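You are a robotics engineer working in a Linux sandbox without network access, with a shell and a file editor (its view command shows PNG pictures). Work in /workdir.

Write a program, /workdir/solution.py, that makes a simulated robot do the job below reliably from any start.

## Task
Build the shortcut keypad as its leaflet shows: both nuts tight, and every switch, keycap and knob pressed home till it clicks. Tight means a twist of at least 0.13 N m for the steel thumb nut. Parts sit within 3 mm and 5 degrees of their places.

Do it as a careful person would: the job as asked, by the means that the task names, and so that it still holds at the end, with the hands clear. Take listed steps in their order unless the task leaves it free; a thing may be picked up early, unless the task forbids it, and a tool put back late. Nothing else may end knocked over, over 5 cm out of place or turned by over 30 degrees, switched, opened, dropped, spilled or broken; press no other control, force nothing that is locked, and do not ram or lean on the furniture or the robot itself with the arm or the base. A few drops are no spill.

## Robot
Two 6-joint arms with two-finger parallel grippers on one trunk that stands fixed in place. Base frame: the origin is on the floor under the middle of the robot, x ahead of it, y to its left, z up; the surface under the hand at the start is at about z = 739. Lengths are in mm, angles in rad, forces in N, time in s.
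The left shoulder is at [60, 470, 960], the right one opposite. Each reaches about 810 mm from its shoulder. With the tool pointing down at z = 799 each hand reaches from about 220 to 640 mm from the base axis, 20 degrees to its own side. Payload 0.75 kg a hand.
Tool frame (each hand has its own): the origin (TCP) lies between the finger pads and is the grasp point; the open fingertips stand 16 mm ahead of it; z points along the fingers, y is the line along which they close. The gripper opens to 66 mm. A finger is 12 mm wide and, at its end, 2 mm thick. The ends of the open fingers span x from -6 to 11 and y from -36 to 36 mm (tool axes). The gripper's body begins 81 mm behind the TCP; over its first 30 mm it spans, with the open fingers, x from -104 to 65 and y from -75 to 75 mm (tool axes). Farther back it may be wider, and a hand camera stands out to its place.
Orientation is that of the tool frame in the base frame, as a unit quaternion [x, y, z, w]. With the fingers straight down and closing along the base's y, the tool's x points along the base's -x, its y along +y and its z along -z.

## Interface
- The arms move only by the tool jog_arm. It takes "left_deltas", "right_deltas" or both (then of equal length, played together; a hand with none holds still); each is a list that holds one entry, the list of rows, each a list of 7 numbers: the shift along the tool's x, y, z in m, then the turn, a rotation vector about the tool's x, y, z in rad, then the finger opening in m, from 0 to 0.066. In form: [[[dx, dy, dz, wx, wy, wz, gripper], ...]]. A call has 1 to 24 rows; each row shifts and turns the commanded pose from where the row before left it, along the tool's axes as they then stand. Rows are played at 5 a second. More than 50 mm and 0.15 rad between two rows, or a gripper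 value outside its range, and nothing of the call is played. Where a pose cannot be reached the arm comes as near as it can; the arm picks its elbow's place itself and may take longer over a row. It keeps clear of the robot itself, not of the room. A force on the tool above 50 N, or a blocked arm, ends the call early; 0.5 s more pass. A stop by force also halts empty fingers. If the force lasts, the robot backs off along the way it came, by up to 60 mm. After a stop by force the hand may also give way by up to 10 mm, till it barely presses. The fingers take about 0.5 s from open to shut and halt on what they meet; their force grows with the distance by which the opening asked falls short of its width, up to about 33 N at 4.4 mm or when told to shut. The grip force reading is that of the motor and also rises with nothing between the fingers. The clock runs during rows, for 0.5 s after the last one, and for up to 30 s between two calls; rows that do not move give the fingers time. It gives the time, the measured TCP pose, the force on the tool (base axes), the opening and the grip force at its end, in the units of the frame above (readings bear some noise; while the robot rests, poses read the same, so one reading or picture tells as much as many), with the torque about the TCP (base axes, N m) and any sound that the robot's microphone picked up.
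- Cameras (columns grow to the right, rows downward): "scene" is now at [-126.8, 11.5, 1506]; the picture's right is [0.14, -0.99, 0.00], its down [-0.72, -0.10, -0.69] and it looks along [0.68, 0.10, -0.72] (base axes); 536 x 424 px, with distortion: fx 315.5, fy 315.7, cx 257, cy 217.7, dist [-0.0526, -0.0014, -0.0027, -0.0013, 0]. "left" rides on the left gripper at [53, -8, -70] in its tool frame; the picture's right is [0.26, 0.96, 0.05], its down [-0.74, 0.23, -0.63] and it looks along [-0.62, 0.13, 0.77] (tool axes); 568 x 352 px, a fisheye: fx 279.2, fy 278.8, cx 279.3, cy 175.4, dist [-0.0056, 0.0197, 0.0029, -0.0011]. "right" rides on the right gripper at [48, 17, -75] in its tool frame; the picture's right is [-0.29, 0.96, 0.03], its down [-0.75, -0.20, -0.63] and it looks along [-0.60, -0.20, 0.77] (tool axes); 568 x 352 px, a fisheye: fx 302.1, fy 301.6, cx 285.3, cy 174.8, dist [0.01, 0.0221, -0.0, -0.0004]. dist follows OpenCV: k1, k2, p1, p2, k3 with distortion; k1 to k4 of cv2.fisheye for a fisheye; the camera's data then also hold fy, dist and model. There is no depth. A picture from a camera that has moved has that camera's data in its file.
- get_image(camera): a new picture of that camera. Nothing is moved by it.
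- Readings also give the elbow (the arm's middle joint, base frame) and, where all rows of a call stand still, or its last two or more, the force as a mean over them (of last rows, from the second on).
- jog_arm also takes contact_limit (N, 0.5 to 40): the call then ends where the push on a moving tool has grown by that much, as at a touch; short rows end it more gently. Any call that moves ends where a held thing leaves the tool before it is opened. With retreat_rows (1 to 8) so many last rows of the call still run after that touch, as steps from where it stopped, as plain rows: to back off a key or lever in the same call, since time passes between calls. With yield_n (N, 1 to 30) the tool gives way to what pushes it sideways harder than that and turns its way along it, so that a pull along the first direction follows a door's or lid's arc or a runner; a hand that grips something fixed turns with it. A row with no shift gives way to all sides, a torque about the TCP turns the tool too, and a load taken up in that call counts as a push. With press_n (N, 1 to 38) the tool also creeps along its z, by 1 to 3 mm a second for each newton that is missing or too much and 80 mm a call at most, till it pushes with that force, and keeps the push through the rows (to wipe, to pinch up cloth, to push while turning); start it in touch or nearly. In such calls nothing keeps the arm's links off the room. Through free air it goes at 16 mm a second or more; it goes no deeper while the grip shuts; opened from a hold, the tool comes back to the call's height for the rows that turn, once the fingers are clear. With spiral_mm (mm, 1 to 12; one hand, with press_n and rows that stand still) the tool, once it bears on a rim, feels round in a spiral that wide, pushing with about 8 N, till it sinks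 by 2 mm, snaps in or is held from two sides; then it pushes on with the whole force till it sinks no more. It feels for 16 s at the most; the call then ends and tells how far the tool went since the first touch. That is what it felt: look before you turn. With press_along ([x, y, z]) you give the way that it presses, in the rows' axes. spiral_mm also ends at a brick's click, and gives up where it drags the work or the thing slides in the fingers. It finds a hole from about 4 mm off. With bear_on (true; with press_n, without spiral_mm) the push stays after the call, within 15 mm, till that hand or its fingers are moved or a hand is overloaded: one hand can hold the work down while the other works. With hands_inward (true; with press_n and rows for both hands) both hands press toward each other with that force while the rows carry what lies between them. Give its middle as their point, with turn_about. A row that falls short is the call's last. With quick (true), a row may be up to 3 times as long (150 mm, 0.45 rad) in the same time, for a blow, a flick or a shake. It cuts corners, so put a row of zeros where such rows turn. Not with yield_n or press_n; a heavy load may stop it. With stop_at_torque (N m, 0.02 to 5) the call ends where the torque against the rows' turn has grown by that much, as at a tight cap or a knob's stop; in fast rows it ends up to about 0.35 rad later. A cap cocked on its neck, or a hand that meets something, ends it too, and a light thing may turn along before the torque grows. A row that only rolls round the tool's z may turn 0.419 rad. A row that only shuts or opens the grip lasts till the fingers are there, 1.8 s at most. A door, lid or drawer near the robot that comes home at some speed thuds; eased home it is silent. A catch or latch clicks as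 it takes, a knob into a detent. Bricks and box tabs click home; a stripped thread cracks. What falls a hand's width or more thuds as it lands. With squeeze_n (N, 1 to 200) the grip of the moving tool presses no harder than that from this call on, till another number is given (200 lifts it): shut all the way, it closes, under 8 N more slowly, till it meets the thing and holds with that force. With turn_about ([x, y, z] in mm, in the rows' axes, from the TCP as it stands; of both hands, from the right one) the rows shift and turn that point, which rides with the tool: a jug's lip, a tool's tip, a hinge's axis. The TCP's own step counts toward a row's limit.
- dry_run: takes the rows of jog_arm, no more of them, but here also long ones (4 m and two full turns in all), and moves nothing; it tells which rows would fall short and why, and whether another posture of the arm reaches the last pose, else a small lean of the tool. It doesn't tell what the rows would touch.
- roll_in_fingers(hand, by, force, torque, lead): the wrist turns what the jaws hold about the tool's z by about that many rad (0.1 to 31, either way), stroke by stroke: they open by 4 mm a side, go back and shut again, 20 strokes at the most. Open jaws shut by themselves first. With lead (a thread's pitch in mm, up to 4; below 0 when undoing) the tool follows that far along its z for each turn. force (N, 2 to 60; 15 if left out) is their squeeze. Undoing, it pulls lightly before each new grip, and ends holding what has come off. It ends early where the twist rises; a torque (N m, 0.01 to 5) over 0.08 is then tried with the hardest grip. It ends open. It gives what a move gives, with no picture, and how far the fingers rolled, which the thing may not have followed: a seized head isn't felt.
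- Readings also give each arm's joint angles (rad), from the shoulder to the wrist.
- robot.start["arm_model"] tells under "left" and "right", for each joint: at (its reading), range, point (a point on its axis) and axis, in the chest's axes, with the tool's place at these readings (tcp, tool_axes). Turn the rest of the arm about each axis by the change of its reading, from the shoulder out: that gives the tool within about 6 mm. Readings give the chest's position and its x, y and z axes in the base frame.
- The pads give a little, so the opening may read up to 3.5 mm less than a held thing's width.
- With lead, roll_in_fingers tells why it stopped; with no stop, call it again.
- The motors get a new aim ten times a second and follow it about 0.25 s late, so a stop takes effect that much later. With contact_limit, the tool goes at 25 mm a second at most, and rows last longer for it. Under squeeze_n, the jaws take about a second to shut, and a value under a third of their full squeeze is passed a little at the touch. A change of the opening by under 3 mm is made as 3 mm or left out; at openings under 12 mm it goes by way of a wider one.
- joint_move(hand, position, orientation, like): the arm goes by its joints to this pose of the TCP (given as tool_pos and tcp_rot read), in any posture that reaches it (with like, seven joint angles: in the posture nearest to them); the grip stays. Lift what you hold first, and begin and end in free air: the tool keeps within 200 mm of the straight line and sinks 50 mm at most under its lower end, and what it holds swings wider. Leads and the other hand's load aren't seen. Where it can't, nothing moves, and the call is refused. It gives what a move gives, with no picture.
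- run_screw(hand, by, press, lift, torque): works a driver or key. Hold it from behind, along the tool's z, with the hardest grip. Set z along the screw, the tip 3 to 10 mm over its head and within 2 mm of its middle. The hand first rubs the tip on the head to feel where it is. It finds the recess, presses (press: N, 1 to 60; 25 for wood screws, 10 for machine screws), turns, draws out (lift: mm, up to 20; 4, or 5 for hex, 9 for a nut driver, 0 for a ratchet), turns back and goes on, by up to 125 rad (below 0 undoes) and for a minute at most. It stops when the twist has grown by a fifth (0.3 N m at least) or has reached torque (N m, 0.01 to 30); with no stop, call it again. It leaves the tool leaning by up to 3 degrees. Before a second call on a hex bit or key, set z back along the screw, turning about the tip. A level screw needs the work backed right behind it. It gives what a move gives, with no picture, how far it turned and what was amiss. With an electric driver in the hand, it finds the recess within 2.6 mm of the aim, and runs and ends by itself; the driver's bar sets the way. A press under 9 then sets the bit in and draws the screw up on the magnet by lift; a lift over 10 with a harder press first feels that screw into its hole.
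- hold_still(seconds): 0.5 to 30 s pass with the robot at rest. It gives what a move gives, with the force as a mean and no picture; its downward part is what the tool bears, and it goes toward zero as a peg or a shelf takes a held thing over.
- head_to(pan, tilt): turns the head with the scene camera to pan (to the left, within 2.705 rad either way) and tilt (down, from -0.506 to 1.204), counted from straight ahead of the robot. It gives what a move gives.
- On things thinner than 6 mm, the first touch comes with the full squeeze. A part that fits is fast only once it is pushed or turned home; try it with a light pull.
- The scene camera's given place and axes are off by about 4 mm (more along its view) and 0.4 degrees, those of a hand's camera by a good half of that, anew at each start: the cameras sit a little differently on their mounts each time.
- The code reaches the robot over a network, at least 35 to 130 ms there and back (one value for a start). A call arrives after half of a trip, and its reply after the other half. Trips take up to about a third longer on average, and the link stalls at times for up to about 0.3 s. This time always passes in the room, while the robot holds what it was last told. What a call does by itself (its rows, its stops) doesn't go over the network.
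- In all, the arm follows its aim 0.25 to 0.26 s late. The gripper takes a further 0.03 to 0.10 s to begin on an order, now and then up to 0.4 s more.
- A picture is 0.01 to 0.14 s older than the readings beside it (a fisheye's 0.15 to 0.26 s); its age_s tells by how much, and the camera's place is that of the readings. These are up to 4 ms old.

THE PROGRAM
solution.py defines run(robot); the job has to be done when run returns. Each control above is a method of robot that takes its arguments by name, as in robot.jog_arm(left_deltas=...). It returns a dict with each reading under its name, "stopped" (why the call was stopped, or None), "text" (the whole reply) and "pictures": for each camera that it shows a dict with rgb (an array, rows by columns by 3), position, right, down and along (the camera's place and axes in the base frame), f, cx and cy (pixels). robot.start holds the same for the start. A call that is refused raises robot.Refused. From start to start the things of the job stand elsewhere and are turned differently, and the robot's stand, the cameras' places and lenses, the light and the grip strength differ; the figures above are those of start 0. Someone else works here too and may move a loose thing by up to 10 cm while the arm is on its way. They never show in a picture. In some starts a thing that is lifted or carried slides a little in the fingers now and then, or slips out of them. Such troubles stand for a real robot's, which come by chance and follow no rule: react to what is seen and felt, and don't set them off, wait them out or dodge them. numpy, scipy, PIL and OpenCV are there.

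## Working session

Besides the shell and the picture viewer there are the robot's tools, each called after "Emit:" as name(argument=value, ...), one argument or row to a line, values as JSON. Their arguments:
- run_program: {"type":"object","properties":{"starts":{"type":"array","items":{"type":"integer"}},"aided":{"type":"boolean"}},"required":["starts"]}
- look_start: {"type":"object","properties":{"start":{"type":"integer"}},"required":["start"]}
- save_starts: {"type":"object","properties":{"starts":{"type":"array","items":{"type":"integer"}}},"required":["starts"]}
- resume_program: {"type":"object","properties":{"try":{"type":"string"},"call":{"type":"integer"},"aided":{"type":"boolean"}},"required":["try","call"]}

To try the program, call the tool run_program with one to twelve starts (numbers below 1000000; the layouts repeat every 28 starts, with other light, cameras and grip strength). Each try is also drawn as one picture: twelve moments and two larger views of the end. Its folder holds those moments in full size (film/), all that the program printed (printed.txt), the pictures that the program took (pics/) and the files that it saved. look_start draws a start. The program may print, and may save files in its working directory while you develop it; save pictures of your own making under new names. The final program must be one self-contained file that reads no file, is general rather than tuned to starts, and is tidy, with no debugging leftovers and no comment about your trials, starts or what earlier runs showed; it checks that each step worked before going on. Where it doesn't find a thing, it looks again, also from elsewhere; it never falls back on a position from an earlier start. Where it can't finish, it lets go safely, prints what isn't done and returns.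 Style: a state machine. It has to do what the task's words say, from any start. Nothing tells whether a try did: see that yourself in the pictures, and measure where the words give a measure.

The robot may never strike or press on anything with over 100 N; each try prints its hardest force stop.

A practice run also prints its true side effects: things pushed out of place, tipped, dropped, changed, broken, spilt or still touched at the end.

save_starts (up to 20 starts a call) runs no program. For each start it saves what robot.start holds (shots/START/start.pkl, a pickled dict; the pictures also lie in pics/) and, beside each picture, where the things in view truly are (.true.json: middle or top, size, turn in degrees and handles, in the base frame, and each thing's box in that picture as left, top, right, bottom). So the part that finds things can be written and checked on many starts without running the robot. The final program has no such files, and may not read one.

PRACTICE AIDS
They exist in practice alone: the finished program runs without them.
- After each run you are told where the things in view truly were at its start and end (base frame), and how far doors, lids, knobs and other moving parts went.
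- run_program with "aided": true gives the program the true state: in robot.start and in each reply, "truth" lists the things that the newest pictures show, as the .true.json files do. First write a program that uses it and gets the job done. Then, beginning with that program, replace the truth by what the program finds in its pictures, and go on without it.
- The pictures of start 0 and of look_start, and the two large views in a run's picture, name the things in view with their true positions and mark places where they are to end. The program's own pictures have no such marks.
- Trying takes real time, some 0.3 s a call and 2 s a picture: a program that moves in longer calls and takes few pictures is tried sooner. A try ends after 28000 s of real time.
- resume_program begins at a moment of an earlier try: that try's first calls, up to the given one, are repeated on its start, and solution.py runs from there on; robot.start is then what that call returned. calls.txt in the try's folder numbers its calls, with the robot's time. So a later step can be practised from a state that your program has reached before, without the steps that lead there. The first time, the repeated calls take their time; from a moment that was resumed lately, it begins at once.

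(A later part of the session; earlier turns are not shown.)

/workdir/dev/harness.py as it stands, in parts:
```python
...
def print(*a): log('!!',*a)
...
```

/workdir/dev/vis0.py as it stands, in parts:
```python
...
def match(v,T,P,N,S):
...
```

```bash
cd /workdir && cat src/f_things.py src/f_world.py
```

```text
# ---------------------------------------------------------------- things

class Thing:
    """A rigid thing whose pose is estimated: in the base frame or, while a hand holds it, in that tool's frame."""

    MODEL_ERROR = np.array([0.08, 0.08, 0.2, 0.002, 0.002, 0.001])

    def __init__(self, shape, frame, estimate, doubt, holder=None, of_kit=True):
        self.shape, self.frame, self.estimate, self.holder, self.of_kit = shape, frame, estimate, holder, of_kit
        self.block = estimate.add(self, doubt)
        self.lead = 0.0

    def correct(self, change):
        self.frame = self.frame @ small_pose(change)

    @property
    def pose(self):
        return self.holder.tool @ self.frame if self.holder else self.frame

    @property
    def scale(self):
        return self.estimate.scale if self.of_kit else 1.0

    def at(self, x, y, z=0.0):
        """The pose of a point of the shape."""
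        return self.pose @ pose(position=np.array([x, y, z]) * self.scale)

    def relocate(self, frame, doubt, holder=None):
        self.frame, self.holder = frame, holder
        self.estimate.loosen(self.block, doubt, 0.0)

    def loosen(self, doubt):
        self.estimate.loosen(self.block, doubt)

    def in_camera(self, view):
        """The pose in the camera's frame, in the units of the shape."""
        return resized(inverse(view.arm.mount if self.holder else view.camera) @ self.frame, 1 / self.scale)

    def sensitivity(self, view):
        """How that pose changes with the estimate."""
        arm, estimate, seen = view.arm, self.estimate, self.in_camera(view)
        turn, place = seen[:3, :3].T, seen[:3, 3]
        by_camera = -np.block([[turn / self.scale, turn @ np.cross(place, np.eye(3))], [np.zeros((3, 3)), turn]])
        jacobian = np.zeros((6, len(estimate.covariance)))
        jacobian[:, self.block] = np.diag([1 / self.scale] * 3 + [1] * 3)
        jacobian[:3, estimate.block[0]] = -turn @ place * self.of_kit
        jacobian[:, arm.block[arm.MOUNT]] = by_camera
        if not self.holder:
            tool, motion = arm.true_forward(view.joints)
            camera = tool @ arm.mount
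            motion[:3] += np.cross(motion[3:].T, camera[:3, 3] - tool[:3, 3]).T
            by_joints = by_camera @ np.kron(np.eye(2), camera[:3, :3].T) @ motion
            jacobian[:, arm.block[:18]] = np.hstack([by_joints, by_joints * arm.levers(view.joints), by_joints])
        return jacobian

    def fit(self, view):
        """Looks for the thing as far round its expected place as the doubt about it goes."""
        expected = self.in_camera(view)
        prior = self.estimate.spread(self.sensitivity(view)) + np.diag(self.MODEL_ERROR ** 2)
        doubt, distance, extent = np.sqrt(np.diag(prior)), norm(expected[:3, 3]), norm(self.shape.points[:, :2]).max()
        cell, starts = max(distance / view.lens["f"], extent / 140), [expected]
        if view.shows(view.pixels(apply(expected, self.shape.points))[None]).mean() > min(0.2, norm(doubt[:3]) / 50):
            yaws = spaced(min(3 * doubt[5], 0.8), 2.5 * cell / extent)
            sizes = 1 + spaced(min(2 * doubt[2] / distance, 0.15), 4 * cell / extent)
            starts.append(search(view, self.shape, expected, min(2 + 3 * norm(doubt[:3]), 130), cell, yaws, sizes)[1])
        reaches = (9, 6, 4, 3, 2, 2) if doubt[3:5].max() > 0.015 else (4, 3, 2, 2)
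        fit = max((Fit(view, self.shape, start, expected, prior, reaches) for start in starts), key=lambda fit: fit.support)
        fit.prior, fit.surprise = prior, np.sqrt(fit.change @ np.linalg.solve(prior, fit.change))
        return fit

    def accept(self, view, fit):
        self.estimate.update(self.sensitivity(view), lambda: pose_vector(inverse(self.in_camera(view)) @ fit.pose),
                             fit.prior, fit.covariance)

    def track(self, view, support=0.45, in_view=0.25):
        """Takes the picture in if it shows the thing plainly, about where it is expected."""
        fit = self.fit(view)
        seen = fit.support > support and fit.in_view > in_view and fit.surprise < 6
        if seen:
            self.accept(view, fit)
        return seen

    def watch(self, view, doubt, **limits):
        """Tracks a thing that may have shifted by about this doubt or, failing that, by several times more."""
        for factor in (1, 7):
            self.loosen(factor * np.asarray(doubt))
            if self.track(view, **limits):
                return True
        return False

    def turn_round(self):
        self.frame, self.lead = self.frame @ pose(rot_z(np.pi)), -self.lead
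        self.estimate.loosen(self.block[[0, 1, 3, 4]], 0.0, -1.0)

    def face_likelier_way(self, view):
        """Adds up, picture by picture, by how much the thing matches better than it would after a half turn."""
        for _ in range(2):
            fit = self.fit(view)
            self.lead += fit.support * fit.in_view
            self.turn_round()
        if self.lead < 0:
            self.turn_round()


# ---------------------------------------------------------------- colours and loose parts

class Palette:
    """The keys' colours on the leaflet, from left to right, as one camera sees them."""

    def __init__(self, view, drawing):
        def patch(x, y, half):
            return np.median(view.flatten(drawing @ pose(position=[x, y, 0]), half, 1.3)[0], (0, 1))

        self.paper = patch(0, -48, (70, 4))
        self.keys = np.array([self.tint(patch(*at, (3, 3))) for at in KEYS])

    def tint(self, colour):
        """A colour's hue as a direction, which shortens near grey, and its saturation."""
        balanced = (colour + 1) / self.paper
        red, green, blue = balanced / balanced.max()
        chroma = np.array([red - (green + blue) / 2, 0.866 * (green - blue)])
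        return np.r_[chroma * norm(chroma) / (chroma @ chroma + 0.17 ** 2), 0.7 * norm(chroma)]


class Match:
    """How well a kind of part, lying in one way, fits the pictures of a spot."""

    def __init__(self, views, weights, spot, scale, lie, yaws):
        self.lie = lie
        self.frame, self.fits = follow(views, lie.shape, pose(position=spot + UP), scale, 14, yaws, [4, 4, 3.5, 0.003, 0.003, 0.15])
        self.score = np.average([fit.support for fit in self.fits], weights=weights)
        self.score = self.score * (1.2 if lie.kind is SWITCH else 1) - 0.07 * (lie.tip > 0)

    def unexplained(self, views, weights, spot, scale):
        return np.average([np.log(unexplained(view, self.lie.shape, fit.pose, apply(inverse(view.camera), spot) / scale))
                           for view, fit in zip(views, self.fits)], weights=weights)

    def note_colour(self, views, weights, palettes):
        """Notes how little this looks like the part for each of its kind's places."""
        kind, distances, brightness = self.lie.kind, [], []
        painted = kind.shape.points[kind.shape.points[:, 2] >= 8 * (kind is SWITCH)]
        inner = apply(self.lie.pose, 0.35 * painted.mean(0) + 0.65 * painted)
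        for view, fit in zip(views, self.fits):
            colours, palette = view.colours(view.pixels(apply(fit.pose, inner))[None])[0], palettes[view.arm]
            colour = np.median(colours[np.argsort(colours.sum(1))[:len(colours) // 2]], 0)      # highlights are clipped
            tints = palette.keys if kind in (SWITCH, KEYCAP) else np.zeros((len(kind.places), 3))
            distances.append(norm(tints - palette.tint(colour)))
            brightness.append(colour.max())
        off_colour = np.average(distances, 0, weights * np.clip(260 - np.array(brightness), 5, 35))
        self.brightness = np.average(brightness, weights=weights)
        darkness = np.clip((85 - self.brightness) / 35, 0, 1)
        self.unlike = 2 * (0.85 - self.score) + off_colour + 0.7 * abs(darkness - (kind is KNOB))


class Sighting:
    """Something that may be a loose part, with its best match of each kind."""

    def __init__(self, views, spot, scale, palettes, any_lie):
        ball = np.vstack([circle(30, 0, corners=6), circle(30, 18, corners=6)]) + spot

        def worth(view):
            camera = view.camera
            clear = view.shows(view.pixels(apply(inverse(camera), ball))[None]).mean()
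            return (clear + 0.01) ** 4 * (camera[2, 3] - spot[2]) / norm(camera[:3, 3] - spot) ** 2

        views = sorted(views, key=worth, reverse=True)[:3]
        weights = [worth(view) ** 2 for view in views]
        matches = [Match(views, weights, spot, scale, lie, yaws)
                   for kind in SMALL_PARTS for lie in kind.lies if any_lie or not lie.tip for yaws in lie.yaw_ranges]
        middle = max(matches, key=lambda match: match.score).frame[:3, 3] + 7 * UP
        left = np.array([match.unexplained(views, weights, middle, scale) for match in matches])
        for match, own in zip(matches, left):
            if match.lie.kind is NUT:       # steel mirrors its surroundings
                match.score -= 0.1 * (own - left.min())
            else:
                match.score -= 0.15 * (own - left.min()) + 0.12 * (own + 2.3)
        self.matches = {match.lie.kind: match for match in sorted(matches, key=lambda match: match.score)}
        for match in self.matches.values():
            match.note_colour(views, weights, palettes)
        self.best = min(self.matches.values(), key=lambda match: match.unlike.min())
        self.position, self.doubt = self.best.frame[:3, 3], self.best.unlike.min()

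    def unlike(self, step):
        """How little this looks like the part that a step needs."""
        return 1.5 * self.matches[step.kind].unlike[step.number] - 0.5 * self.doubt


# ---------------------------------------------------------------- the room

class Room:
    """What the hands must keep clear of: the leaflet, the robot's body and all that lies on the bench."""

    CELL, MIDDLE, HALF = 1.25, np.array([490.0, 0.0]), np.array([260, 440])

    def __init__(self):
        self.bench = self.leaflet = self.leaflet_width = None
        self.cluttered = np.ones(2 * self.HALF[::-1] + 1, np.float32)
        self.clutter_height = self.known_height = 0 * self.cluttered

    def cells(self, points):
        return np.clip(np.round((points[..., :2] - self.MIDDLE) / self.CELL).astype(np.int32) + self.HALF, 0, 2 * self.HALF)

    def grid(self):
        rows, columns = np.indices(self.cluttered.shape, np.float32)
        return (np.dstack([columns, rows]) - self.HALF) * self.CELL + self.MIDDLE

    def disc(self, diameter):
        return cv2.getStructuringElement(cv2.MORPH_ELLIPSE, (int(diameter / self.CELL) | 1,) * 2)

    def paint(self, layer, points, value):
        return cv2.fillConvexPoly(layer, cv2.convexHull(self.cells(points).astype(np.int32)), value)

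    def map(self, views):
        """Notes where the bench is bare wood, and gives the spots where edges run all ways, as they do on a small part."""
        grid, plane = self.grid(), pose(position=[*self.MIDDLE, self.bench + 9])
        middle = (np.abs(grid - self.MIDDLE) < [150, 250]).all(-1)
        weight, bare, busy = 0.002, 0.0, 0.0

        def laid_flat(view):
            camera = view.camera
            image, clear = view.flatten(inverse(camera) @ plane, self.HALF, self.CELL)
            height = camera[2, 3] - self.bench
            nearness = 200 * height / (height ** 2 + ((grid - camera[:2, 3]) ** 2).sum(-1))
            return image, cv2.erode(clear, np.ones((17, 17))) * nearness ** 5

        for arm in {view.arm for view in views}:
            own = [view for view in views if view.arm is arm]
            wood = np.median(np.vstack([image[middle & (worth > 0.05)][::20] for image, worth in map(laid_flat, own)]), 0)
            for image, worth in map(laid_flat, own):
                xx, yy, xy = gradient_products(image)
                edgy = np.dstack([xx + yy, xx - yy, 2 * xy]) / (xx + yy + 8.0 ** 2)[..., None]
                around = cv2.GaussianBlur(edgy, (0, 0), 6 / self.CELL)
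                ratio = np.log((image + 10) / (wood + 10))
                shade = ratio.mean(-1)
                wooden = (norm(ratio - shade[..., None]) < 0.22) & (shade > -0.7)
                bare = bare + worth * (wooden & (cv2.GaussianBlur(edgy[..., 0], (0, 0), 1.5) < 0.45))
                busy, weight = busy + worth * (around[..., 0] - norm(around[..., 1:])), weight + worth
        self.cluttered = np.clip(1.4 - 2 * bare / weight, 0, 1).astype(np.float32)
        busy = cv2.GaussianBlur(busy / weight, (0, 0), 2)
        return grid[(busy == cv2.dilate(busy, np.ones((13, 13)))) & (busy > 0.24)]

    def discount(self, outlines):
        """Takes known things out of the clutter. Of the rest, what is broad is taken to be tall."""
        for outline in outlines:
            self.paint(self.cluttered, outline, 0)
        self.cluttered = cv2.morphologyEx(self.cluttered, cv2.MORPH_OPEN, self.disc(4))
        broad = cv2.morphologyEx((self.cluttered > 0.5).astype(np.uint8), cv2.MORPH_OPEN, self.disc(40))
        self.clutter_height = 18 + 32 * cv2.dilate(broad, self.disc(16))

    def set_known(self, outlines):
        self.known_height = 0 * self.cluttered
        for outline in sorted(outlines, key=lambda points: points[0, 2]):
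            self.paint(self.known_height, outline, outline[:, 2].mean() - self.bench)

    def intrusion(self, points, margin=10.0):
        """How deep the points go into the margins round the leaflet and the robot's body."""
        x, y, z = apply(inverse(self.leaflet), points).T
        leaflet = np.minimum.reduce([self.leaflet_width / 2 - np.abs(x), LEAFLET_HEIGHT * self.leaflet_width - y, -z])
        body = np.minimum(190 - points[:, 0], 848 - points[:, 2])
        return max(0.0, leaflet.max() + margin, body.max() + min(margin, 10))

    def hindrance(self, points):
        """The cost of having a hand at these points."""
        cells, height = tuple(self.cells(points).T[::-1]), points[:, 2] - self.bench
        doubtful = (self.cluttered[cells] * np.clip(self.clutter_height[cells] - height, 0, 10)).mean()
        certain = np.clip(self.known_height[cells] - height, 0, self.known_height[cells])
        return 0.3 * doubtful + 0.1 * norm(certain) + max(0.0, -4 - height.min()) + (self.intrusion(points) / 10) ** 2

    def free_spots(self, arms, kept_free=None, count=3):
        """Spots on bare wood, far from all else, that these arms reach well."""
        free = ((self.cluttered < 0.4) & (self.known_height == 0)).astype(np.uint8)
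        if kept_free is not None:
            self.paint(free, kept_free, 0)
        grid, spots = self.grid(), []
        cost = (30 / np.clip(self.CELL * cv2.distanceTransform(free, cv2.DIST_L2, 3), 1, 55)) ** 3
        for arm in arms:
            distance = norm(grid - arm.chain.shoulder[:2])
            cost += np.clip(np.abs(distance - 450) - 110, 0, None) / 150 + np.abs(grid[..., 0] - 390) / 1500
        for _ in range(count):
            spots.append(np.r_[grid.reshape(-1, 2)[cost.argmin()], self.bench])
            cost[norm(grid - spots[-1][:2]) < 20] = np.inf
        return spots
```

```bash
cd /workdir && cat src/g_cell.py; cat dev/mk.sh dev/full.py dev/harness.py
```

```text
# ---------------------------------------------------------------- the robot at its bench

class Cell:
    """The robot, what it knows of its workplace, and how it gets about there."""

    CRUISE = 72.0      # the fingertips' height over the bench on their way
    NUDGE = np.array([0.5, 0.5, 0.0, 0.0, 0.0, 0.005])          # what a touch may do to the keypad
    SLIP = np.array([0.3, 0.3, 0.3, 0.015, 0.015, 0.012])       # and to a thing in the fingers

    def __init__(self, robot):
        self.robot = robot
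        self.estimate = Estimate()
        self.arms = [Arm(robot, side, self.estimate) for side in ("left", "right")]
        self.arms[1].partner, self.arms[0].partner = self.arms
        self.room = Room()
        self.keypad = Thing(base_shape(), pose(), self.estimate, np.ones(6))
        self.boards = {kind: Thing(kind.shape, pose(), self.estimate, np.ones(6)) for kind in BOARDS}
        self.part = Thing(None, pose(), self.estimate, np.ones(6))
        self.palettes, self.sightings, self.surveys = {}, [], 0
        self.blocked = []       # poses that a hand could not get down to

    # getting about

    def nearest_arm(self, point):
        return min(self.arms, key=lambda arm: norm(point - arm.chain.shoulder))

    def blocked_near(self, tool):
        return sum(norm(pose_vector(inverse(other) @ tool) / [15, 15, 15, 0.5, 0.5, 0.5]) < 1 for other in self.blocked)

    def cruising(self, arm, tool):
        return arm.chain.pulled_in(raised(tool, max(0.0, self.room.bench + self.CRUISE - apply(tool, PINCH)[2])))

    def go(self, arm, target, **options):
        """Goes up, across and down, by way of the open middle of the bench where the straight way is too tight."""
        start, end, hull = self.cruising(arm, arm.tool), self.cruising(arm, target), hand_points(WIDE)
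        out, back = (arm.chain.pulled_in(shifted(tool, [np.clip(tool[0, 3], 320, 440) - tool[0, 3], 0, 0]))
                     for tool in (start, end))

        def tightness(route):
            return sum(self.room.intrusion(apply(tool, hull), 25) ** 2
                       for leg in zip(route, route[1:]) for tool in arm.chain.between(*leg, 25)[:-1])

        route = min(([start, end], [start, out, end], [start, back, end], [start, out, back, end]), key=tightness)
        arm.move(*route, target, **options)

    def park(self, arm):
        home = pose(hand(0.0), [320, arm.chain.sign * 440, 900])
        if norm(arm.tool[:3, 3] - home[:3, 3]) > 60:
            self.go(arm, home, step=40) if self.room.bench else arm.move(home, step=40)

    def travel(self, arm, target, **options):
        self.park(arm.partner)
        self.go(arm, target, **options)

    # looking

    def look(self, arm, at_fingers=False):
        picture = self.robot.get_image(camera=arm.side)["pictures"][arm.side]
        arm.note_picture(picture)
        view = View(picture, arm)
        if at_fingers:
            tips = finger_pair(arm.gap, FINGERTIP).outline_from(arm.mount[:3, 3], FINGERTIP[0][0] + 0.5)
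            Thing(tips, pose(), self.estimate, [0.15, 0.15, 0.3, 0.002, 0.002, 0.002], arm, False).track(view)
        for sections in (FINGERTIP, FINGER_SHANK, FINGER_ROOT):
            for points in np.split(finger_pair(arm.gap, sections).points, 2):
                view.cover(apply(inverse(arm.mount), points))
        return view

    def view_of(self, point, distance, turn=0.0, lean=-0.1, slant=0.3, arm=None):
        """Looks at a point through the clear part of the picture, with the hand about as turned and leant as asked."""
        options, hull = [], hand_points(WIDE)
        arm = arm or self.nearest_arm(point)
        eye, bearing = arm.mount[:3, 3], heading(point - arm.chain.shoulder)
        for yaw, more, farther in itertools.product(spaced(2.0, 0.4), np.arange(-0.4, 0.9, 0.08), (0.0, 0.4, 0.8)):
            ray = unit(np.array([-np.tan(slant + farther / 2), eye[1] / (eye[2] - PINCH[2]), 1]))
            tool = placed(hand(bearing + turn + yaw, lean + more), eye + distance * (1 + farther) * ray, point)
            strain = arm.chain.strain(tool)
            if strain < np.inf:
                cost = 0.3 * strain + abs(more) + 0.2 * abs(yaw) + 2 * farther + self.room.intrusion(apply(tool, hull), 25) / 10
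                options.append((cost, tool))
        if not options:
            raise Trouble("a place is too far off to look at")
        self.travel(arm, self.cruising(arm, cheapest(options)[1]), opening=WIDE, step=35)
        return self.look(arm)

    def look_from_above(self):
        """Finds the big things with the head's camera, and with their help the errors of the arms."""
        for arm in self.arms:
            self.park(arm)
        self.robot.head_to(pan=0.0, tilt=0.9)
        picture = self.robot.get_image(camera="scene")["pictures"]["scene"]
        for thing, frame in zip((self.boards[CIRCUIT_BOARD], self.keypad, self.boards[PLATE]), find_boards(picture)):
            tilt = 1e-4 if thing is self.keypad else 0.05
            thing.relocate(frame, [12, 10, 10, tilt, tilt, 0.05])
        self.room.bench = BENCH
        self.room.leaflet, self.room.leaflet_width = find_leaflet(picture, BENCH)
        for arm in self.arms:
            self.calibrate(arm)
        self.room.leaflet, self.room.leaflet_width = find_leaflet(picture, self.room.bench)

    def calibrate(self, arm):
        """Looks at a board and at the base with the wrist bent many ways, which shows the errors of the joints."""
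        board = min(self.boards.values(), key=lambda thing: norm(thing.pose[:3, 3] - arm.chain.shoulder))
        poses = ((board, 0, 0, 0), (board, 0.9, 0, 0.4), (board, 2.2, 0.3, 0), (board, 1.2, -0.3, 0), (board, -1.2, 0, -0.4),
                 (board, -2.3, 0.1, 0.3), (self.keypad, -0.7, 0.2, 0), (self.keypad, 0.7, 0.3, 0))
        for number, (thing, roll, lean, side) in enumerate(poses):
            point = thing.pose[:3, 3]
            turn = rot_z(heading(point - arm.chain.shoulder)) @ rot([side, -lean, 0]) @ hand(roll)
            tool = self.cruising(arm, placed(turn, [-30, 0, 120], point))
            while self.room.intrusion(apply(tool, hand_points(WIDE)), 35) > 0 and tool[0, 3] > 400:
                tool = shifted(tool, [-10, 0, 0])
            if arm.chain.strain(shifted(tool, -10 * unit(arm.chain.to_wrist(tool)))) < np.inf:
                self.travel(arm, tool, step=35)
                self.track_big_things(self.look(arm, number < 2))

    def track_big_things(self, view):
        for thing in sorted((self.keypad, *self.boards.values()), key=lambda thing: norm(thing.in_camera(view)[:3, 3])):
            if norm(thing.in_camera(view)[:3, 3]) < 380:
                if thing.lead < 0.8:
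                    thing.face_likelier_way(view)
                thing.track(view)
        self.room.bench = self.keypad.frame[2, 3] - FEET

    def read_leaflet(self, arm):
        """Reads the keys' colours off the leaflet, and finds more nearly where it stands."""
        room = self.room
        for bearing in (0.0, -0.3 * arm.chain.sign, 0.2 * arm.chain.sign):
            guess = room.leaflet @ pose(position=DRAWING_PLACE * room.leaflet_width)
            view = self.view_of(guess[:3, 3], 230, bearing - heading(guess[:3, 3] - arm.chain.shoulder), 0.2, 0.75, arm)
            _, (fit,) = follow([view], drawing_shape(), guess, DRAWING_SCALE * room.leaflet_width, 80, spaced(0.06, 0.03),
                               [5, 5, 15, 0.03, 0.03, 0.03], sizes=1 + spaced(0.12, 0.03))
            if fit.support > 0.45 and fit.in_view > 0.9:
                self.palettes[arm] = Palette(view, fit.pose)
                return view
        raise Trouble("the leaflet can't be read")

    def survey(self):
        """Looks the whole bench over for loose parts, each time from other places."""
        room, views, number = self.room, [], self.surveys
        aside, turn = ([0, 0], [25, 50], [-25, -50])[number % 3], (0.0, 0.8, -0.8, 1.6)[number % 4]
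        self.surveys += 1
        for row, y in enumerate((-360, -180, 0, 180, 360)):
            for x in (250, 350, 450, 550, 660)[::(-1) ** row]:
                views.append(self.view_of(np.array([x + aside[0], y + aside[1], room.bench]), 240, turn))
                self.track_big_things(views[-1])
            if row % 2 and views[-1].arm not in self.palettes:
                views.append(self.read_leaflet(views[-1].arm))
        self.place_leaflet(views)
        spots = [np.r_[spot, room.bench] for spot in room.map(views)]
        found = [Sighting(views, spot, self.estimate.scale, self.palettes, number > 1) for spot in spots if self.is_open(spot)]
        earlier, self.sightings = self.sightings, []
        for sighting in sorted(found, key=lambda sighting: sighting.doubt) + earlier:
            if sighting.doubt < 1.05 and all(norm(sighting.position - other.position) > 11 for other in self.sightings):
                self.sightings.append(sighting)

    def place_leaflet(self, views):
        room = self.room
        shape = mark(oblong(room.leaflet_width, 300, 0, y=150), 6)
        shape = shape.part(shape.points[:, 1] < 160)

        def shown(view):
            return view.shows(view.pixels(apply(inverse(view.camera) @ room.leaflet, shape.points))[None]).mean()

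        room.leaflet, _ = follow(sorted(views, key=shown)[:-7:-1], shape, room.leaflet, 1.0, 35, spaced(0.02, 0.02),
                                 [10, 10, 10, 0.003, 0.03, 0.02], 4.0)

    def is_open(self, spot):
        """Whether a loose part can lie there in the open."""
        covered = any((np.abs(apply(inverse(thing.pose), spot)[:2]) < thing.scale * np.array([112, 26])).all()
                      for thing in (self.keypad, *self.boards.values()))
        near = norm(spot - self.nearest_arm(spot).chain.shoulder) < 790 and abs(spot[1]) < 520
        return near and not covered and self.room.intrusion(spot[None] + 9 * UP, -10) == 0

    def inspect(self, position):
        """Takes a close look at what lies there, from two sides."""
        views = [self.view_of(position + 8 * UP, 160, turn) for turn in (-0.5, 0.5)]
        spot = np.r_[position[:2], self.room.bench]
        sighting = Sighting(views, spot, self.estimate.scale, self.palettes, True)
        self.forget(position)
        self.forget(sighting.position)
        self.sightings.append(sighting)
        return sighting

    def forget(self, position):
        self.sightings = [sighting for sighting in self.sightings if norm((sighting.position - position)[:2]) > 10]

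    def locate(self, thing):
        """Finds the keypad or a board again, which someone may have moved."""
        loose = np.array([1, 1, 0, 0, 0, 1]) if thing is self.keypad else np.ones(6)
        for turn in (0.0, 0.8, -0.8):
            view = self.view_of(thing.pose[:3, 3], 260, turn)
            if thing.watch(view, self.NUDGE):
                return
            thing.loosen(loose * [35, 35, 8, 0.03, 0.03, 0.25])
            if thing.track(view, 0.5, 0.4):
                thing.watch(self.view_of(thing.pose[:3, 3], 220, turn + 0.7), self.NUDGE)
                return
        raise Trouble("a big part is not to be found")

    def look_at_work(self, arm, held=None, keypad=True):
        """Sees how the held thing sits in the fingers, and where the keypad is."""
        view = self.look(arm)
        if held:
            held.watch(view, self.SLIP, support=0.4, in_view=0.15)
            view.cover(apply(held.in_camera(view), held.shape.points))
        if keypad and not self.keypad.watch(view, self.NUDGE, support=0.4, in_view=0.05):
            raise Trouble("the keypad is not where it was")

    def outline(self, frame, margin, height=0.0):
        return apply(frame, oblong(236 * self.estimate.scale + 2 * margin, 68 * self.estimate.scale + 2 * margin, height))


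#!/bin/bash
cd /workdir; cat src/*.py dev/rec.py dev/harness.py "$@" > solution.py; python3 -m py_compile solution.py
SKIPPED=[]
def until(j):
    if j.state is State.CHOOSE and j.step.setbacks>=3 and j.step in j.steps or j.state is State.CHECK and j.step.setbacks>=4:
        if j.step.kind in BOARDS or len(SKIPPED)>=2: return True
        SKIPPED.append(j.step); log('!! SKIP',j.step); j.steps.remove(j.step); j.step=j.steps[0] if j.steps else j.step
        return State.CHOOSE
def run(robot):
    drive(Job(begin(robot)), until)
# ---- dev harness (after rec.py)
import builtins, traceback
OUT=None; ROBOT=None
def log(*a):
    builtins.print(ROBOT.n,'t%.0f'%ROBOT.t,*a,file=OUT,flush=True)
def print(*a): log('!!',*a)
_KINDS={k.name:k for k in BOARDS+SMALL_PARTS}
class _P(pickle.Pickler):
    def persistent_id(s,o):
        if o is ROBOT: return ('robot',)
        if isinstance(o,Kind): return ('kind',o.name)
        if isinstance(o,Lie): return ('lie',o.kind.name,o.kind.lies.index(o))
        if isinstance(o,State): return ('state',o.name)
        if isinstance(o,(Fit,View)): return ('none',)
        if isinstance(o,type) and globals().get(o.__name__) is o and o.__module__==Rec.__module__: return ('g',o.__name__)
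        return None
class _U(pickle.Unpickler):
    def persistent_load(s,p): return {'robot':lambda:ROBOT,'kind':lambda:_KINDS[p[1]],'lie':lambda:_KINDS[p[1]].lies[p[2]],'state':lambda:State[p[1]],'none':lambda:None,'g':lambda:globals()[p[1]]}[p[0]]()
import gzip
def save_state(obj,tag=''):
    with gzip.open('dbg/state_%d_%s.pkl'%(ROBOT.n,tag),'wb',1) as f: _P(f).dump(obj)
def load_state(run,call,tag='*'):
    import glob
    if ROBOT: ROBOT.n=call
    return _U(gzip.open(sorted(glob.glob(f'/workdir/runs/{run}/dbg/state_{call}_{tag}.pkl'),key=os.path.getmtime)[0],'rb')).load()
def begin(robot):
    global OUT,ROBOT
    OUT=open('out.txt','w'); ROBOT=Rec(robot); os.makedirs('dbg',exist_ok=True); return ROBOT
DEG=np.array([1,1,1,57.3,57.3,57.3])
def tru(name,near=None):
    c=[t for t in ROBOT.truth or [] if name in t['name']]
    if near is not None: c=sorted((t for t in c if norm(np.array(t['centre'])-near)<40),key=lambda t:norm(np.array(t['centre'])-near))
    return c[0] if c else None
def true_pose(t): return level([*t['centre'][:2],t['foot_top_z'][0]],np.radians(t['yaw']))
def brief(t): return t and '| %s %d %d z%d yaw%d tilt%d'%(t['name'][:9],*t['centre'][:2],t['foot_top_z'][0]-(tru('keypad base') or t)['foot_top_z'][0],t['yaw'],t['tilt'])
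def _wrap(cls,name,after):
    f=getattr(cls,name)
    def g(self,*a,**k):
        r=f(self,*a,**k)
        if ROBOT: after(self,r,*a,**k)
        return r
    setattr(cls,name,g)
def _fit(self,f,view):
    nm='keypad' if self is JOB.keypad else 'tips' if not self.of_kit else 'part' if self is JOB.cell.part else 'board'
    if f.support>0:
        if JOB.state.name not in ('LOOK_ROUND','SURVEY') and (f.support<0.5 or f.surprise>2.5): log('   fit',nm,'s%.2f v%.2f m%.1f'%(f.support,f.in_view,f.surprise),(f.change*DEG).round(1))
        ROBOT.put('fit',{'n':ROBOT.n,'name':nm,'s':f.support},(view.pixels(apply(f.pose,f.points)).astype(np.float32),f.hits.astype(np.float32)))
_wrap(Thing,'fit',_fit)
def _move(self,r,*t,**k):
    m=self.miss(t[-1],PINCH)
    if norm(m[:3])>4 and JOB.state.name not in ('LOOK_ROUND','SURVEY','FIND') or norm(m[:3])>12: log('   move',self.side,t[-1][:3,3].round(),'miss',m[:3].round(1))
_wrap(Arm,'move',_move)
_wrap(Arm,'settle',lambda s,r,t,point=PINCH,*a,**k:r or log('   unsettled',s.miss(t,point)))
_wrap(Arm,'grip',lambda s,r,o:o==0 and JOB.state.name!='TIGHTEN' and log('   gap',r))
_wrap(Arm,'press',lambda s,r,p,*f:log('   press',f[-1],where(),s.reply[s.side+'_contact_force']))
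_wrap(Arm,'roll',lambda s,r,a:s.twist>0.1 and log('   twist q%.2f %.3f gap %.1f'%(s.joints[5],s.twist,s.gap)))
def where():
    j=JOB; k=j.keypad
    return (pose_vector(inverse(k.at(*j.step.place)@j.target)@j.thing.pose)*DEG/[1,1,k.scale,1,1,1]).round(1)
def _work(self,r,arm,held=None,k=1):
    if held:
        j=JOB; t=tru({'switch':'key switch'}.get(j.step.kind.name,j.step.kind.name),held.pose[:3,3])
        log('  at',where(),*([(apply(inverse(j.keypad.at(*s)),held.at(*s)[:3,3])/held.scale).round(1) for s in STUDS] if j.step.kind in BOARDS else []),brief(t))
_wrap(Cell,'look_at_work',_work)
def desc(s): return '%s %.2f tip%.1f %s col%d %.2f'%(s.best.lie.kind.name,s.best.score,s.best.lie.tip,(s.position-[0,0,JOB.room.bench]).round(1),s.best.unlike.argmin()+1,s.doubt)
_wrap(Cell,'inspect',lambda c,s,*a:log('  inspect',desc(s)))
def instrument(job,until=None):
    global JOB
    JOB=job
    for st in State:
        def make(f,st):
            def g(self):
                if st.name in ('CHOOSE','PLAN','CARRY','SEAT','THREAD','START_THREAD','TIGHTEN','PUSH_HOME','PRESS','SLIDE','RECOVER','SURVEY','SET_DOWN','CHECK'): save_state(self,st.name)
                u=until and until(self)
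                if isinstance(u,State): return u
                if u or os.path.exists('/workdir/STOP'): return None
                if st.name not in ('CHOOSE','PLAN','TICK_OFF'): log(st.name,self.step,'cpu%.0f'%time.process_time())
                try: r=f(self)
                finally:
                    if st.name=='CHECK': log('  sits',(pose_vector(inverse(self.keypad.at(*self.step.place))@self.thing.pose)*DEG/[1,1,self.keypad.scale,1,1,1]).round(1),brief(tru(self.step.kind.name.replace('switch','key switch') if self.step.kind is SWITCH else self.step.kind.name,self.thing.pose[:3,3])))
                if st.name=='PLAN' and r==State.PICK:
                    P=self.thing.pose@self.grasp
                    log('PLAN',self.arm.side,'direct' if self.direct else 'via %s'%self.target[:2,3].round(),'lean %.2f'%np.arcsin(-P[2,0]),'at',P[:3,3].round(),'hind %.2f'%self.room.hindrance(apply(P,hand_points(opening_for(self.step.kind)))))
                if st.name=='SURVEY':
                    L=self.loose_parts(); log(' parts',len(L),'of',len(self.cell.sightings),'missing',[str(s) for s in self.steps if s.kind in SMALL_PARTS and s not in L],'worst %.2f'%max([0]+[v.unlike(s) for s,v in L.items()]),'scale %.3f'%self.keypad.scale)
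                if st.name=='MAKE_ROOM': log(' keypad',self.keypad.pose[:2,3].round(),'->',self.goal[:2,3].round())
                return r
            return g
        setattr(Job,st.name.lower(),make(getattr(Job,st.name.lower()),st))
def drive(job,until=None):
    instrument(job,until)
    try: job.run()
    except Exception: log('!! CRASH',traceback.format_exc())
    log('END')
def resume(robot,run,call,tag='*'):
    robot=begin(robot); job=load_state(run,call,tag)
    for a in job.cell.arms: c=a.clicks; a.note(robot.start); a.clicks=c
    return job
```

```bash
cd /workdir && cat dev/rec.py; cat > dev/tm.py <<'E'
import sys,re,glob,collections
for d in sorted(glob.glob('/workdir/runs/'+sys.argv[1])):
    T=collections.Counter();C=collections.Counter();N=collections.Counter();K=collections.Counter();last=None
    for l in open(d+'/out.txt'):
        m=re.match(r'(\d+) t(\d+) ([A-Z_]+) .*cpu(\d+)',l)
        if m:
            n,t,s,c=int(m[1]),int(m[2]),m[3],int(m[4])
            if last: T[last[2]]+=t-last[1];C[last[2]]+=c-last[3];N[last[2]]+=n-last[0];K[last[2]]+=1
            last=(n,t,s,c)
    print(d.split('/')[-1],last,' '.join('%s x%d %ds/%dcpu/%dc'%(s,K[s],T[s],C[s],N[s]) for s in T))
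E
python3 dev/tm.py '042*'; free -m; df -h /workdir | tail -1; du -sh runs
```

```text
# ---- dev recorder
import pickle, os, time, sys
np.set_printoptions(precision=2,suppress=True,linewidth=220)
class Rec:
    def __init__(s,robot):
        s.r=robot; s.start=robot.start; s.Refused=robot.Refused; s.n=0; s.f=open('rec.pkl','wb'); s.put('start',{},robot.start); s.truth=robot.start.get('truth'); s.t=0
    def put(s,name,kw,r):
        if isinstance(r,dict):
            r=dict(r); r['n']=s.n; r['pictures']={k:{**{a:b for a,b in c.items() if a!='rgb'},'png':cv2.imencode('.png',c['rgb'],[cv2.IMWRITE_PNG_COMPRESSION,1])[1]} for k,c in r.get('pictures',{}).items()}
        pickle.dump((name,kw,r),s.f); s.f.flush()
    def __getattr__(s,name):
        if name.startswith('__'): raise AttributeError(name)
        def f(**kw):
            s.n+=1
            try: r=getattr(s.r,name)(**kw)
            except s.Refused as e:
                s.put(name,kw,'refused: %s'%e); raise
            s.put(name,kw,r); s.t=r.get('t',s.t)
            if r.get('truth'): s.truth=r['truth']
            if name!='get_image' and extra(r) and globals().get('OUT'): log('   >>',extra(r))
            return r
        return f
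def extra(r):
    keep=[l for l in r['text'].split('\n') if not l.startswith(('t:','left_','right_','chest','head pan','left joints','right joints','stops so far'))]
    return ' | '.join(keep)
042_start29 (1335, 2014, 'RECOVER', 204) LOOK_ROUND x1 84s/17cpu/38c SURVEY x5 311s/136cpu/263c MAKE_ROOM x11 0s/0cpu/0c FIND x25 269s/13cpu/103c PICK x22 256s/5cpu/204c CARRY x18 110s/7cpu/77c THREAD x4 72s/0cpu/45c CHECK x15 99s/6cpu/65c RECOVER x11 87s/3cpu/59c SET_DOWN x9 151s/5cpu/92c SLIDE x1 63s/1cpu/20c SEAT x14 226s/10cpu/140c START_THREAD x2 12s/0cpu/6c TIGHTEN x2 219s/1cpu/179c PRESS x7 55s/0cpu/44c
042_start31 (1010, 1546, 'SURVEY', 205) LOOK_ROUND x1 85s/19cpu/37c SURVEY x5 308s/155cpu/263c MAKE_ROOM x6 0s/0cpu/0c FIND x20 328s/12cpu/114c PICK x16 204s/4cpu/163c SET_DOWN x7 129s/5cpu/74c SLIDE x1 40s/0cpu/22c CARRY x8 56s/2cpu/36c THREAD x2 29s/0cpu/20c CHECK x11 71s/7cpu/46c SEAT x6 40s/0cpu/24c START_THREAD x2 11s/1cpu/6c RECOVER x4 25s/0cpu/24c TIGHTEN x1 148s/0cpu/128c PRESS x4 42s/0cpu/32c PUSH_HOME x2 30s/0cpu/21c
042_start32 (1142, 1622, 'RECOVER', 81) LOOK_ROUND x1 84s/16cpu/38c SURVEY x2 133s/24cpu/107c MAKE_ROOM x8 0s/0cpu/0c FIND x21 168s/11cpu/90c PICK x21 261s/9cpu/202c SET_DOWN x6 101s/4cpu/63c RECOVER x10 69s/2cpu/52c SLIDE x1 36s/0cpu/19c CARRY x14 86s/2cpu/60c THREAD x2 42s/0cpu/24c CHECK x15 106s/6cpu/65c SEAT x11 97s/4cpu/64c START_THREAD x2 12s/0cpu/6c TIGHTEN x3 362s/3cpu/305c PRESS x7 52s/0cpu/39c PUSH_HOME x1 13s/0cpu/8c
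042_start37 (1428, 2133, 'SET_DOWN', 247) LOOK_ROUND x1 82s/18cpu/37c SURVEY x6 413s/186cpu/317c MAKE_ROOM x7 0s/1cpu/0c FIND x25 344s/16cpu/128c PICK x21 244s/6cpu/198c SET_DOWN x9 176s/5cpu/96c SLIDE x1 36s/0cpu/23c CARRY x10 75s/2cpu/46c THREAD x2 52s/1cpu/30c CHECK x17 114s/3cpu/73c SEAT x8 30s/1cpu/18c START_THREAD x2 13s/0cpu/6c TIGHTEN x6 443s/6cpu/382c RECOVER x5 57s/0cpu/36c PRESS x6 43s/1cpu/31c PUSH_HOME x1 11s/0cpu/7c
               total        used        free      shared  buff/cache   available
Mem:            3984         357        3380          13         484        3627
Swap:              0           0           0
/dev/vda        252G  5.1G   77G   7% /
3.0G	runs
```

Emit:
run_program(
  starts=[28,30,33,34,38,41],
  aided=true,
)

```text
start 28: the program ran to its end; ended at 608 s after 338 calls; force stops 1, the hardest at 61 N; side effects: none; picture: runs/043_start28/film.png
truly, at the start (base frame, mm): keypad base middle [575.0, 106.0, 753.0], turned -76.0 degrees; keypad circuit board middle [401.0, -58.0, 749.0], turned -91.0 degrees; switch plate middle [367.0, 244.0, 762.0], turned -75.0 degrees; steel thumb nut middle [446.0, 207.0, 744.0], turned 48.0 degrees; steel thumb nut middle [393.0, 99.0, 744.0], turned -71.0 degrees; pink key switch middle [510.0, 263.0, 748.0], turned -145.0 degrees; orange key switch middle [465.0, 1.0, 748.0], turned -21.0 degrees; yellow key switch middle [437.0, 255.0, 748.0], turned 15.0 degrees; red key switch middle [591.0, 410.0, 748.0], turned 41.0 degrees; green key switch middle [428.0, 313.0, 748.0], turned -95.0 degrees; blue key switch middle [308.0, 205.0, 748.0], turned -52.0 degrees; white key switch middle [424.0, 392.0, 748.0], turned 22.0 degrees; pink keycap middle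 [600.0, 325.0, 744.0], turned 82.0 degrees; yellow keycap middle [476.0, -33.0, 744.0], turned 4.0 degrees; green keycap middle [462.0, 118.0, 744.0], turned -80.0 degrees; blue keycap middle [493.0, -101.0, 744.0], turned -108.0 degrees
truly, at the end (base frame, mm): keypad base middle [584.0, 134.0, 753.0], turned -83.0 degrees; keypad circuit board middle [401.0, -58.0, 749.0], turned -91.0 degrees; switch plate middle [367.0, 244.0, 762.0], turned -75.0 degrees; steel thumb nut middle [446.0, 207.0, 744.0], turned 48.0 degrees; steel thumb nut middle [393.0, 99.0, 744.0], turned -71.0 degrees; pink key switch middle [510.0, 263.0, 748.0], turned -145.0 degrees; yellow key switch middle [437.0, 255.0, 748.0], turned 15.0 degrees; red key switch middle [591.0, 410.0, 748.0], turned 41.0 degrees; pink keycap middle [600.0, 325.0, 744.0], turned 82.0 degrees; orange keycap middle [612.0, -80.0, 744.0], turned 96.0 degrees; yellow keycap middle [343.0, -4.0, 744.0], turned 0.0 degrees; red keycap middle [399.0, -233.0, 744.0], turned -90.0 degrees; green keycap middle [405.0, 351.0, 744.0], turned -30.0 degrees; blue keycap middle [499.0, -163.0, 744.0], turned -60.0 degrees; black knob middle [649.0, 403.0, 747.0], turned 90.0 degrees; black knob middle [405.0, -301.0, 747.0], turned 45.0 degrees

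start 30: the program ran to its end; ended at 382 s after 249 calls; force stops 0; side effects: none; picture: runs/043_start30/film.png
truly, at the start (base frame, mm): keypad base middle [531.0, 34.0, 744.0], turned -92.0 degrees; keypad circuit board middle [365.0, 137.0, 749.0], turned -90.0 degrees; switch plate middle [425.0, -112.0, 743.0], turned -91.0 degrees; steel thumb nut middle [530.0, -259.0, 734.0], turned -25.0 degrees; steel thumb nut middle [414.0, -268.0, 734.0], turned -9.0 degrees; pink key switch middle [545.0, 203.0, 744.0], turned 163.0 degrees; orange key switch middle [640.0, 169.0, 738.0], turned 19.0 degrees; yellow key switch middle [663.0, 277.0, 738.0], turned 9.0 degrees; red key switch middle [448.0, 88.0, 738.0], turned 126.0 degrees; green key switch middle [376.0, 283.0, 738.0], turned 161.0 degrees; blue key switch middle [452.0, 321.0, 738.0], turned -96.0 degrees; white key switch middle [524.0, 298.0, 744.0], turned -60.0 degrees; pink keycap middle [347.0, -247.0, 734.0], turned -11.0 degrees; orange keycap middle [446.0, 143.0, 734.0], turned 147.0 degrees; yellow keycap middle [560.0, -235.0, 734.0], turned -66.0 degrees; red keycap middle [545.0, -194.0, 734.0], turned 89.0 degrees
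truly, at the end (base frame, mm): keypad base middle [514.0, 35.0, 744.0], turned -91.0 degrees; keypad circuit board middle [372.0, 128.0, 749.0], turned -88.0 degrees; switch plate middle [425.0, -112.0, 743.0], turned -91.0 degrees; steel thumb nut middle [414.0, -268.0, 734.0], turned -9.0 degrees; pink key switch middle [545.0, 203.0, 744.0], turned 163.0 degrees; orange key switch middle [640.0, 169.0, 738.0], turned 19.0 degrees; yellow key switch middle [663.0, 277.0, 738.0], turned 9.0 degrees; blue key switch middle [452.0, 321.0, 738.0], turned -96.0 degrees; white key switch middle [524.0, 298.0, 744.0], turned -60.0 degrees; pink keycap middle [347.0, -247.0, 734.0], turned -11.0 degrees; orange keycap middle [446.0, 143.0, 734.0], turned 147.0 degrees; white keycap middle [337.0, -193.0, 734.0], turned -38.0 degrees; black knob middle [599.0, -137.0, 737.0], turned -4.0 degrees; black knob middle [432.0, 57.0, 737.0], turned 162.0 degrees; board rest middle [376.0, 121.0, 734.0], turned -96.0 degrees; board rest middle [426.0, -107.0, 735.0], turned -97.0 degrees

start 33: the program ran to its end; ended at 2164 s after 1449 calls; force stops 5, the hardest at 52 N; side effects: none; picture: runs/043_start33/film.png
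truly, at the start (base frame, mm): keypad base middle [502.0, 78.0, 755.0], turned -74.0 degrees; keypad circuit board middle [366.0, -99.0, 751.0], turned 100.0 degrees; switch plate middle [313.0, 185.0, 762.0], turned -81.0 degrees; steel thumb nut middle [477.0, -75.0, 745.0], turned 101.0 degrees; steel thumb nut middle [429.0, 37.0, 745.0], turned -140.0 degrees; green key switch middle [597.0, 378.0, 749.0], turned -74.0 degrees; orange key switch middle [349.0, 308.0, 749.0], turned 137.0 degrees; yellow key switch middle [492.0, 279.0, 756.0], turned -127.0 degrees; red key switch middle [319.0, 352.0, 749.0], turned 132.0 degrees; blue key switch middle [359.0, 248.0, 749.0], turned -68.0 degrees; pink key switch middle [417.0, 199.0, 749.0], turned -58.0 degrees; white key switch middle [383.0, 114.0, 749.0], turned 74.0 degrees; green keycap middle [461.0, -269.0, 745.0], turned -53.0 degrees; orange keycap middle [506.0, -154.0, 745.0], turned 129.0 degrees; yellow keycap middle [602.0, -164.0, 745.0], turned -177.0 degrees; red keycap middle [301.0, -73.0, 745.0], turned -170.0 degrees
truly, at the end (base frame, mm): keypad base middle [442.0, 6.0, 755.0], turned -94.0 degrees; keypad circuit board middle [442.0, 6.0, 770.0], turned -94.0 degrees; switch plate middle [442.0, 6.0, 763.0], turned -94.0 degrees; steel thumb nut middle [447.0, -93.0, 770.0], turned -36.0 degrees; steel thumb nut middle [461.0, 103.0, 771.0], turned -107.0 degrees; green key switch middle [431.0, 78.0, 767.0], turned 176.0 degrees; orange key switch middle [429.0, 54.0, 767.0], turned -93.0 degrees; yellow key switch middle [428.0, 31.0, 767.0], turned 86.0 degrees; red key switch middle [426.0, 7.0, 767.0], turned -94.0 degrees; blue key switch middle [425.0, -16.0, 767.0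], turned 86.0 degrees; pink key switch middle [381.0, -392.0, 748.0], turned -116.0 degrees; white key switch middle [422.0, -63.0, 767.0], turned 85.0 degrees; green keycap middle [431.0, 78.0, 777.0], turned -94.0 degrees; orange keycap middle [429.0, 54.0, 777.0], turned 177.0 degrees; yellow keycap middle [428.0, 31.0, 777.0], turned -94.0 degrees; red keycap middle [426.0, 7.0, 777.0], turned 176.0 degrees

start 34: the program ran to its end; ended at 2512 s after 1570 calls; force stops 4, the hardest at 50 N; side effects: none; picture: runs/043_start34/film.png
truly, at the start (base frame, mm): keypad base middle [459.0, -68.0, 752.0], turned -91.0 degrees; keypad circuit board middle [278.0, 200.0, 756.0], turned 102.0 degrees; switch plate middle [339.0, -151.0, 750.0], turned -90.0 degrees; steel thumb nut middle [285.0, -145.0, 742.0], turned -5.0 degrees; steel thumb nut middle [545.0, -218.0, 742.0], turned -146.0 degrees; pink key switch middle [266.0, 63.0, 746.0], turned 59.0 degrees; orange key switch middle [363.0, 152.0, 746.0], turned -94.0 degrees; yellow key switch middle [464.0, 103.0, 746.0], turned 50.0 degrees; green key switch middle [524.0, 113.0, 746.0], turned -44.0 degrees; red key switch middle [368.0, 201.0, 746.0], turned 97.0 degrees; blue key switch middle [543.0, 150.0, 746.0], turned -99.0 degrees; white key switch middle [351.0, 286.0, 746.0], turned 27.0 degrees; pink keycap middle [277.0, -69.0, 742.0], turned -180.0 degrees; orange keycap middle [544.0, -27.0, 742.0], turned 45.0 degrees; yellow keycap middle [552.0, 91.0, 742.0], turned 78.0 degrees; green keycap middle [481.0, -251.0, 742.0], turned -74.0 degrees
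truly, at the end (base frame, mm): keypad base middle [419.0, -11.0, 752.0], turned -89.0 degrees; keypad circuit board middle [418.0, -11.0, 766.0], turned -89.0 degrees; switch plate middle [418.0, -12.0, 760.0], turned -89.0 degrees; steel thumb nut middle [433.0, -109.0, 767.0], turned 1.0 degrees; steel thumb nut middle [428.0, 86.0, 767.0], turned -67.0 degrees; pink key switch middle [401.0, 58.0, 763.0], turned 92.0 degrees; orange key switch middle [402.0, 35.0, 763.0], turned -179.0 degrees; yellow key switch middle [402.0, 11.0, 763.0], turned -178.0 degrees; green key switch middle [403.0, -12.0, 763.0], turned -89.0 degrees; blue key switch middle [272.0, 24.0, 745.0], turned -44.0 degrees; pink keycap middle [401.0, 58.0, 774.0], turned -178.0 degrees; orange keycap middle [402.0, 35.0, 774.0], turned 91.0 degrees; yellow keycap middle [402.0, 11.0, 774.0], turned 1.0 degrees; green keycap middle [403.0, -12.0, 774.0], turned 1.0 degrees; red keycap middle [403.0, -36.0, 774.0], turned -178.0 degrees; blue keycap middle [399.0, -56.0, 767.0], turned -5.0 degrees

start 38: the program ran to its end; ended at 1977 s after 1315 calls; force stops 3, the hardest at 55 N; side effects: none; picture: runs/043_start38/film.png
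truly, at the start (base frame, mm): keypad base middle [490.0, 88.0, 743.0], turned -79.0 degrees; keypad circuit board middle [296.0, 234.0, 747.0], turned -90.0 degrees; switch plate middle [323.0, -42.0, 741.0], turned 89.0 degrees; steel thumb nut middle [462.0, 412.0, 733.0], turned -1.0 degrees; steel thumb nut middle [425.0, 95.0, 733.0], turned -27.0 degrees; pink key switch middle [297.0, 376.0, 737.0], turned 47.0 degrees; orange key switch middle [561.0, 381.0, 737.0], turned 39.0 degrees; yellow key switch middle [532.0, 328.0, 737.0], turned -74.0 degrees; green key switch middle [455.0, 241.0, 737.0], turned 5.0 degrees; blue key switch middle [407.0, 369.0, 743.0], turned 7.0 degrees; white key switch middle [261.0, 83.0, 737.0], turned -147.0 degrees; pink keycap middle [399.0, -188.0, 733.0], turned -100.0 degrees; orange keycap middle [587.0, -158.0, 733.0], turned 145.0 degrees; yellow keycap middle [408.0, 178.0, 733.0], turned -16.0 degrees; green keycap middle [470.0, -144.0, 733.0], turned 69.0 degrees; red keycap middle [432.0, -36.0, 733.0], turned -140.0 degrees
truly, at the end (base frame, mm): keypad base middle [398.0, 20.0, 743.0], turned -94.0 degrees; keypad circuit board middle [398.0, 20.0, 757.0], turned -94.0 degrees; switch plate middle [398.0, 19.0, 751.0], turned -94.0 degrees; steel thumb nut middle [417.0, 117.0, 758.0], turned -67.0 degrees; steel thumb nut middle [402.0, -79.0, 758.0], turned 27.0 degrees; orange key switch middle [386.0, 68.0, 755.0], turned -95.0 degrees; yellow key switch middle [384.0, 44.0, 755.0], turned 175.0 degrees; green key switch middle [382.0, 21.0, 755.0], turned -5.0 degrees; red key switch middle [269.0, 138.0, 737.0], turned 30.0 degrees; white key switch middle [377.0, -50.0, 755.0], turned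 -5.0 degrees; pink keycap middle [399.0, -188.0, 733.0], turned -100.0 degrees; orange keycap middle [587.0, -158.0, 733.0], turned 145.0 degrees; green keycap middle [470.0, -144.0, 733.0], turned 69.0 degrees; red keycap middle [387.0, 91.0, 765.0], turned -94.0 degrees; blue keycap middle [346.0, 385.0, 733.0], turned 0.0 degrees; white keycap middle [264.0, -74.0, 733.0], turned -51.0 degrees

start 41: the program ran to its end; ended at 2456 s after 1626 calls; force stops 0; side effects: none; picture: runs/043_start41/film.png
truly, at the start (base frame, mm): keypad base middle [466.0, -12.0, 743.0], turned -110.0 degrees; keypad circuit board middle [331.0, 137.0, 749.0], turned 73.0 degrees; switch plate middle [304.0, -106.0, 740.0], turned 80.0 degrees; steel thumb nut middle [246.0, -112.0, 732.0], turned -141.0 degrees; steel thumb nut middle [484.0, -145.0, 732.0], turned 140.0 degrees; green key switch middle [431.0, 136.0, 736.0], turned 20.0 degrees; orange key switch middle [547.0, 255.0, 743.0], turned -45.0 degrees; yellow key switch middle [484.0, 150.0, 736.0], turned 86.0 degrees; red key switch middle [413.0, 50.0, 736.0], turned 128.0 degrees; blue key switch middle [423.0, 196.0, 736.0], turned 146.0 degrees; pink key switch middle [531.0, 121.0, 736.0], turned -116.0 degrees; white key switch middle [409.0, 327.0, 736.0], turned 72.0 degrees; green keycap middle [459.0, -197.0, 732.0], turned -119.0 degrees; orange keycap middle [367.0, -54.0, 732.0], turned -95.0 degrees; yellow keycap middle [230.0, -257.0, 732.0], turned 100.0 degrees; red keycap middle [394.0, -11.0, 732.0], turned -153.0 degrees
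truly, at the end (base frame, mm): keypad base middle [352.0, 7.0, 743.0], turned -102.0 degrees; keypad circuit board middle [351.0, 7.0, 757.0], turned -102.0 degrees; switch plate middle [351.0, 7.0, 750.0], turned -102.0 degrees; steel thumb nut middle [343.0, -92.0, 758.0], turned 32.0 degrees; green keycap middle [351.0, 80.0, 764.0], turned -104.0 degrees; orange keycap middle [346.0, 57.0, 764.0], turned -103.0 degrees; yellow keycap middle [341.0, 33.0, 764.0], turned -12.0 degrees; red keycap middle [336.0, 10.0, 764.0], turned -102.0 degrees; blue keycap middle [331.0, -13.0, 764.0], turned 168.0 degrees; pink keycap middle [326.0, -37.0, 764.0], turned -102.0 degrees; white keycap middle [321.0, -60.0, 764.0], turned -12.0 degrees; black knob middle [374.0, 39.0, 763.0], turned 62.0 degrees; black knob middle [373.0, 19.0, 761.0], turned -44.0 degrees; blue network lead middle [332.0, -440.0, 730.0]; power lead middle [357.0, -468.0, 734.0]; blue network plug middle [407.0, -434.0, 733.0], turned -65.0 degrees
```

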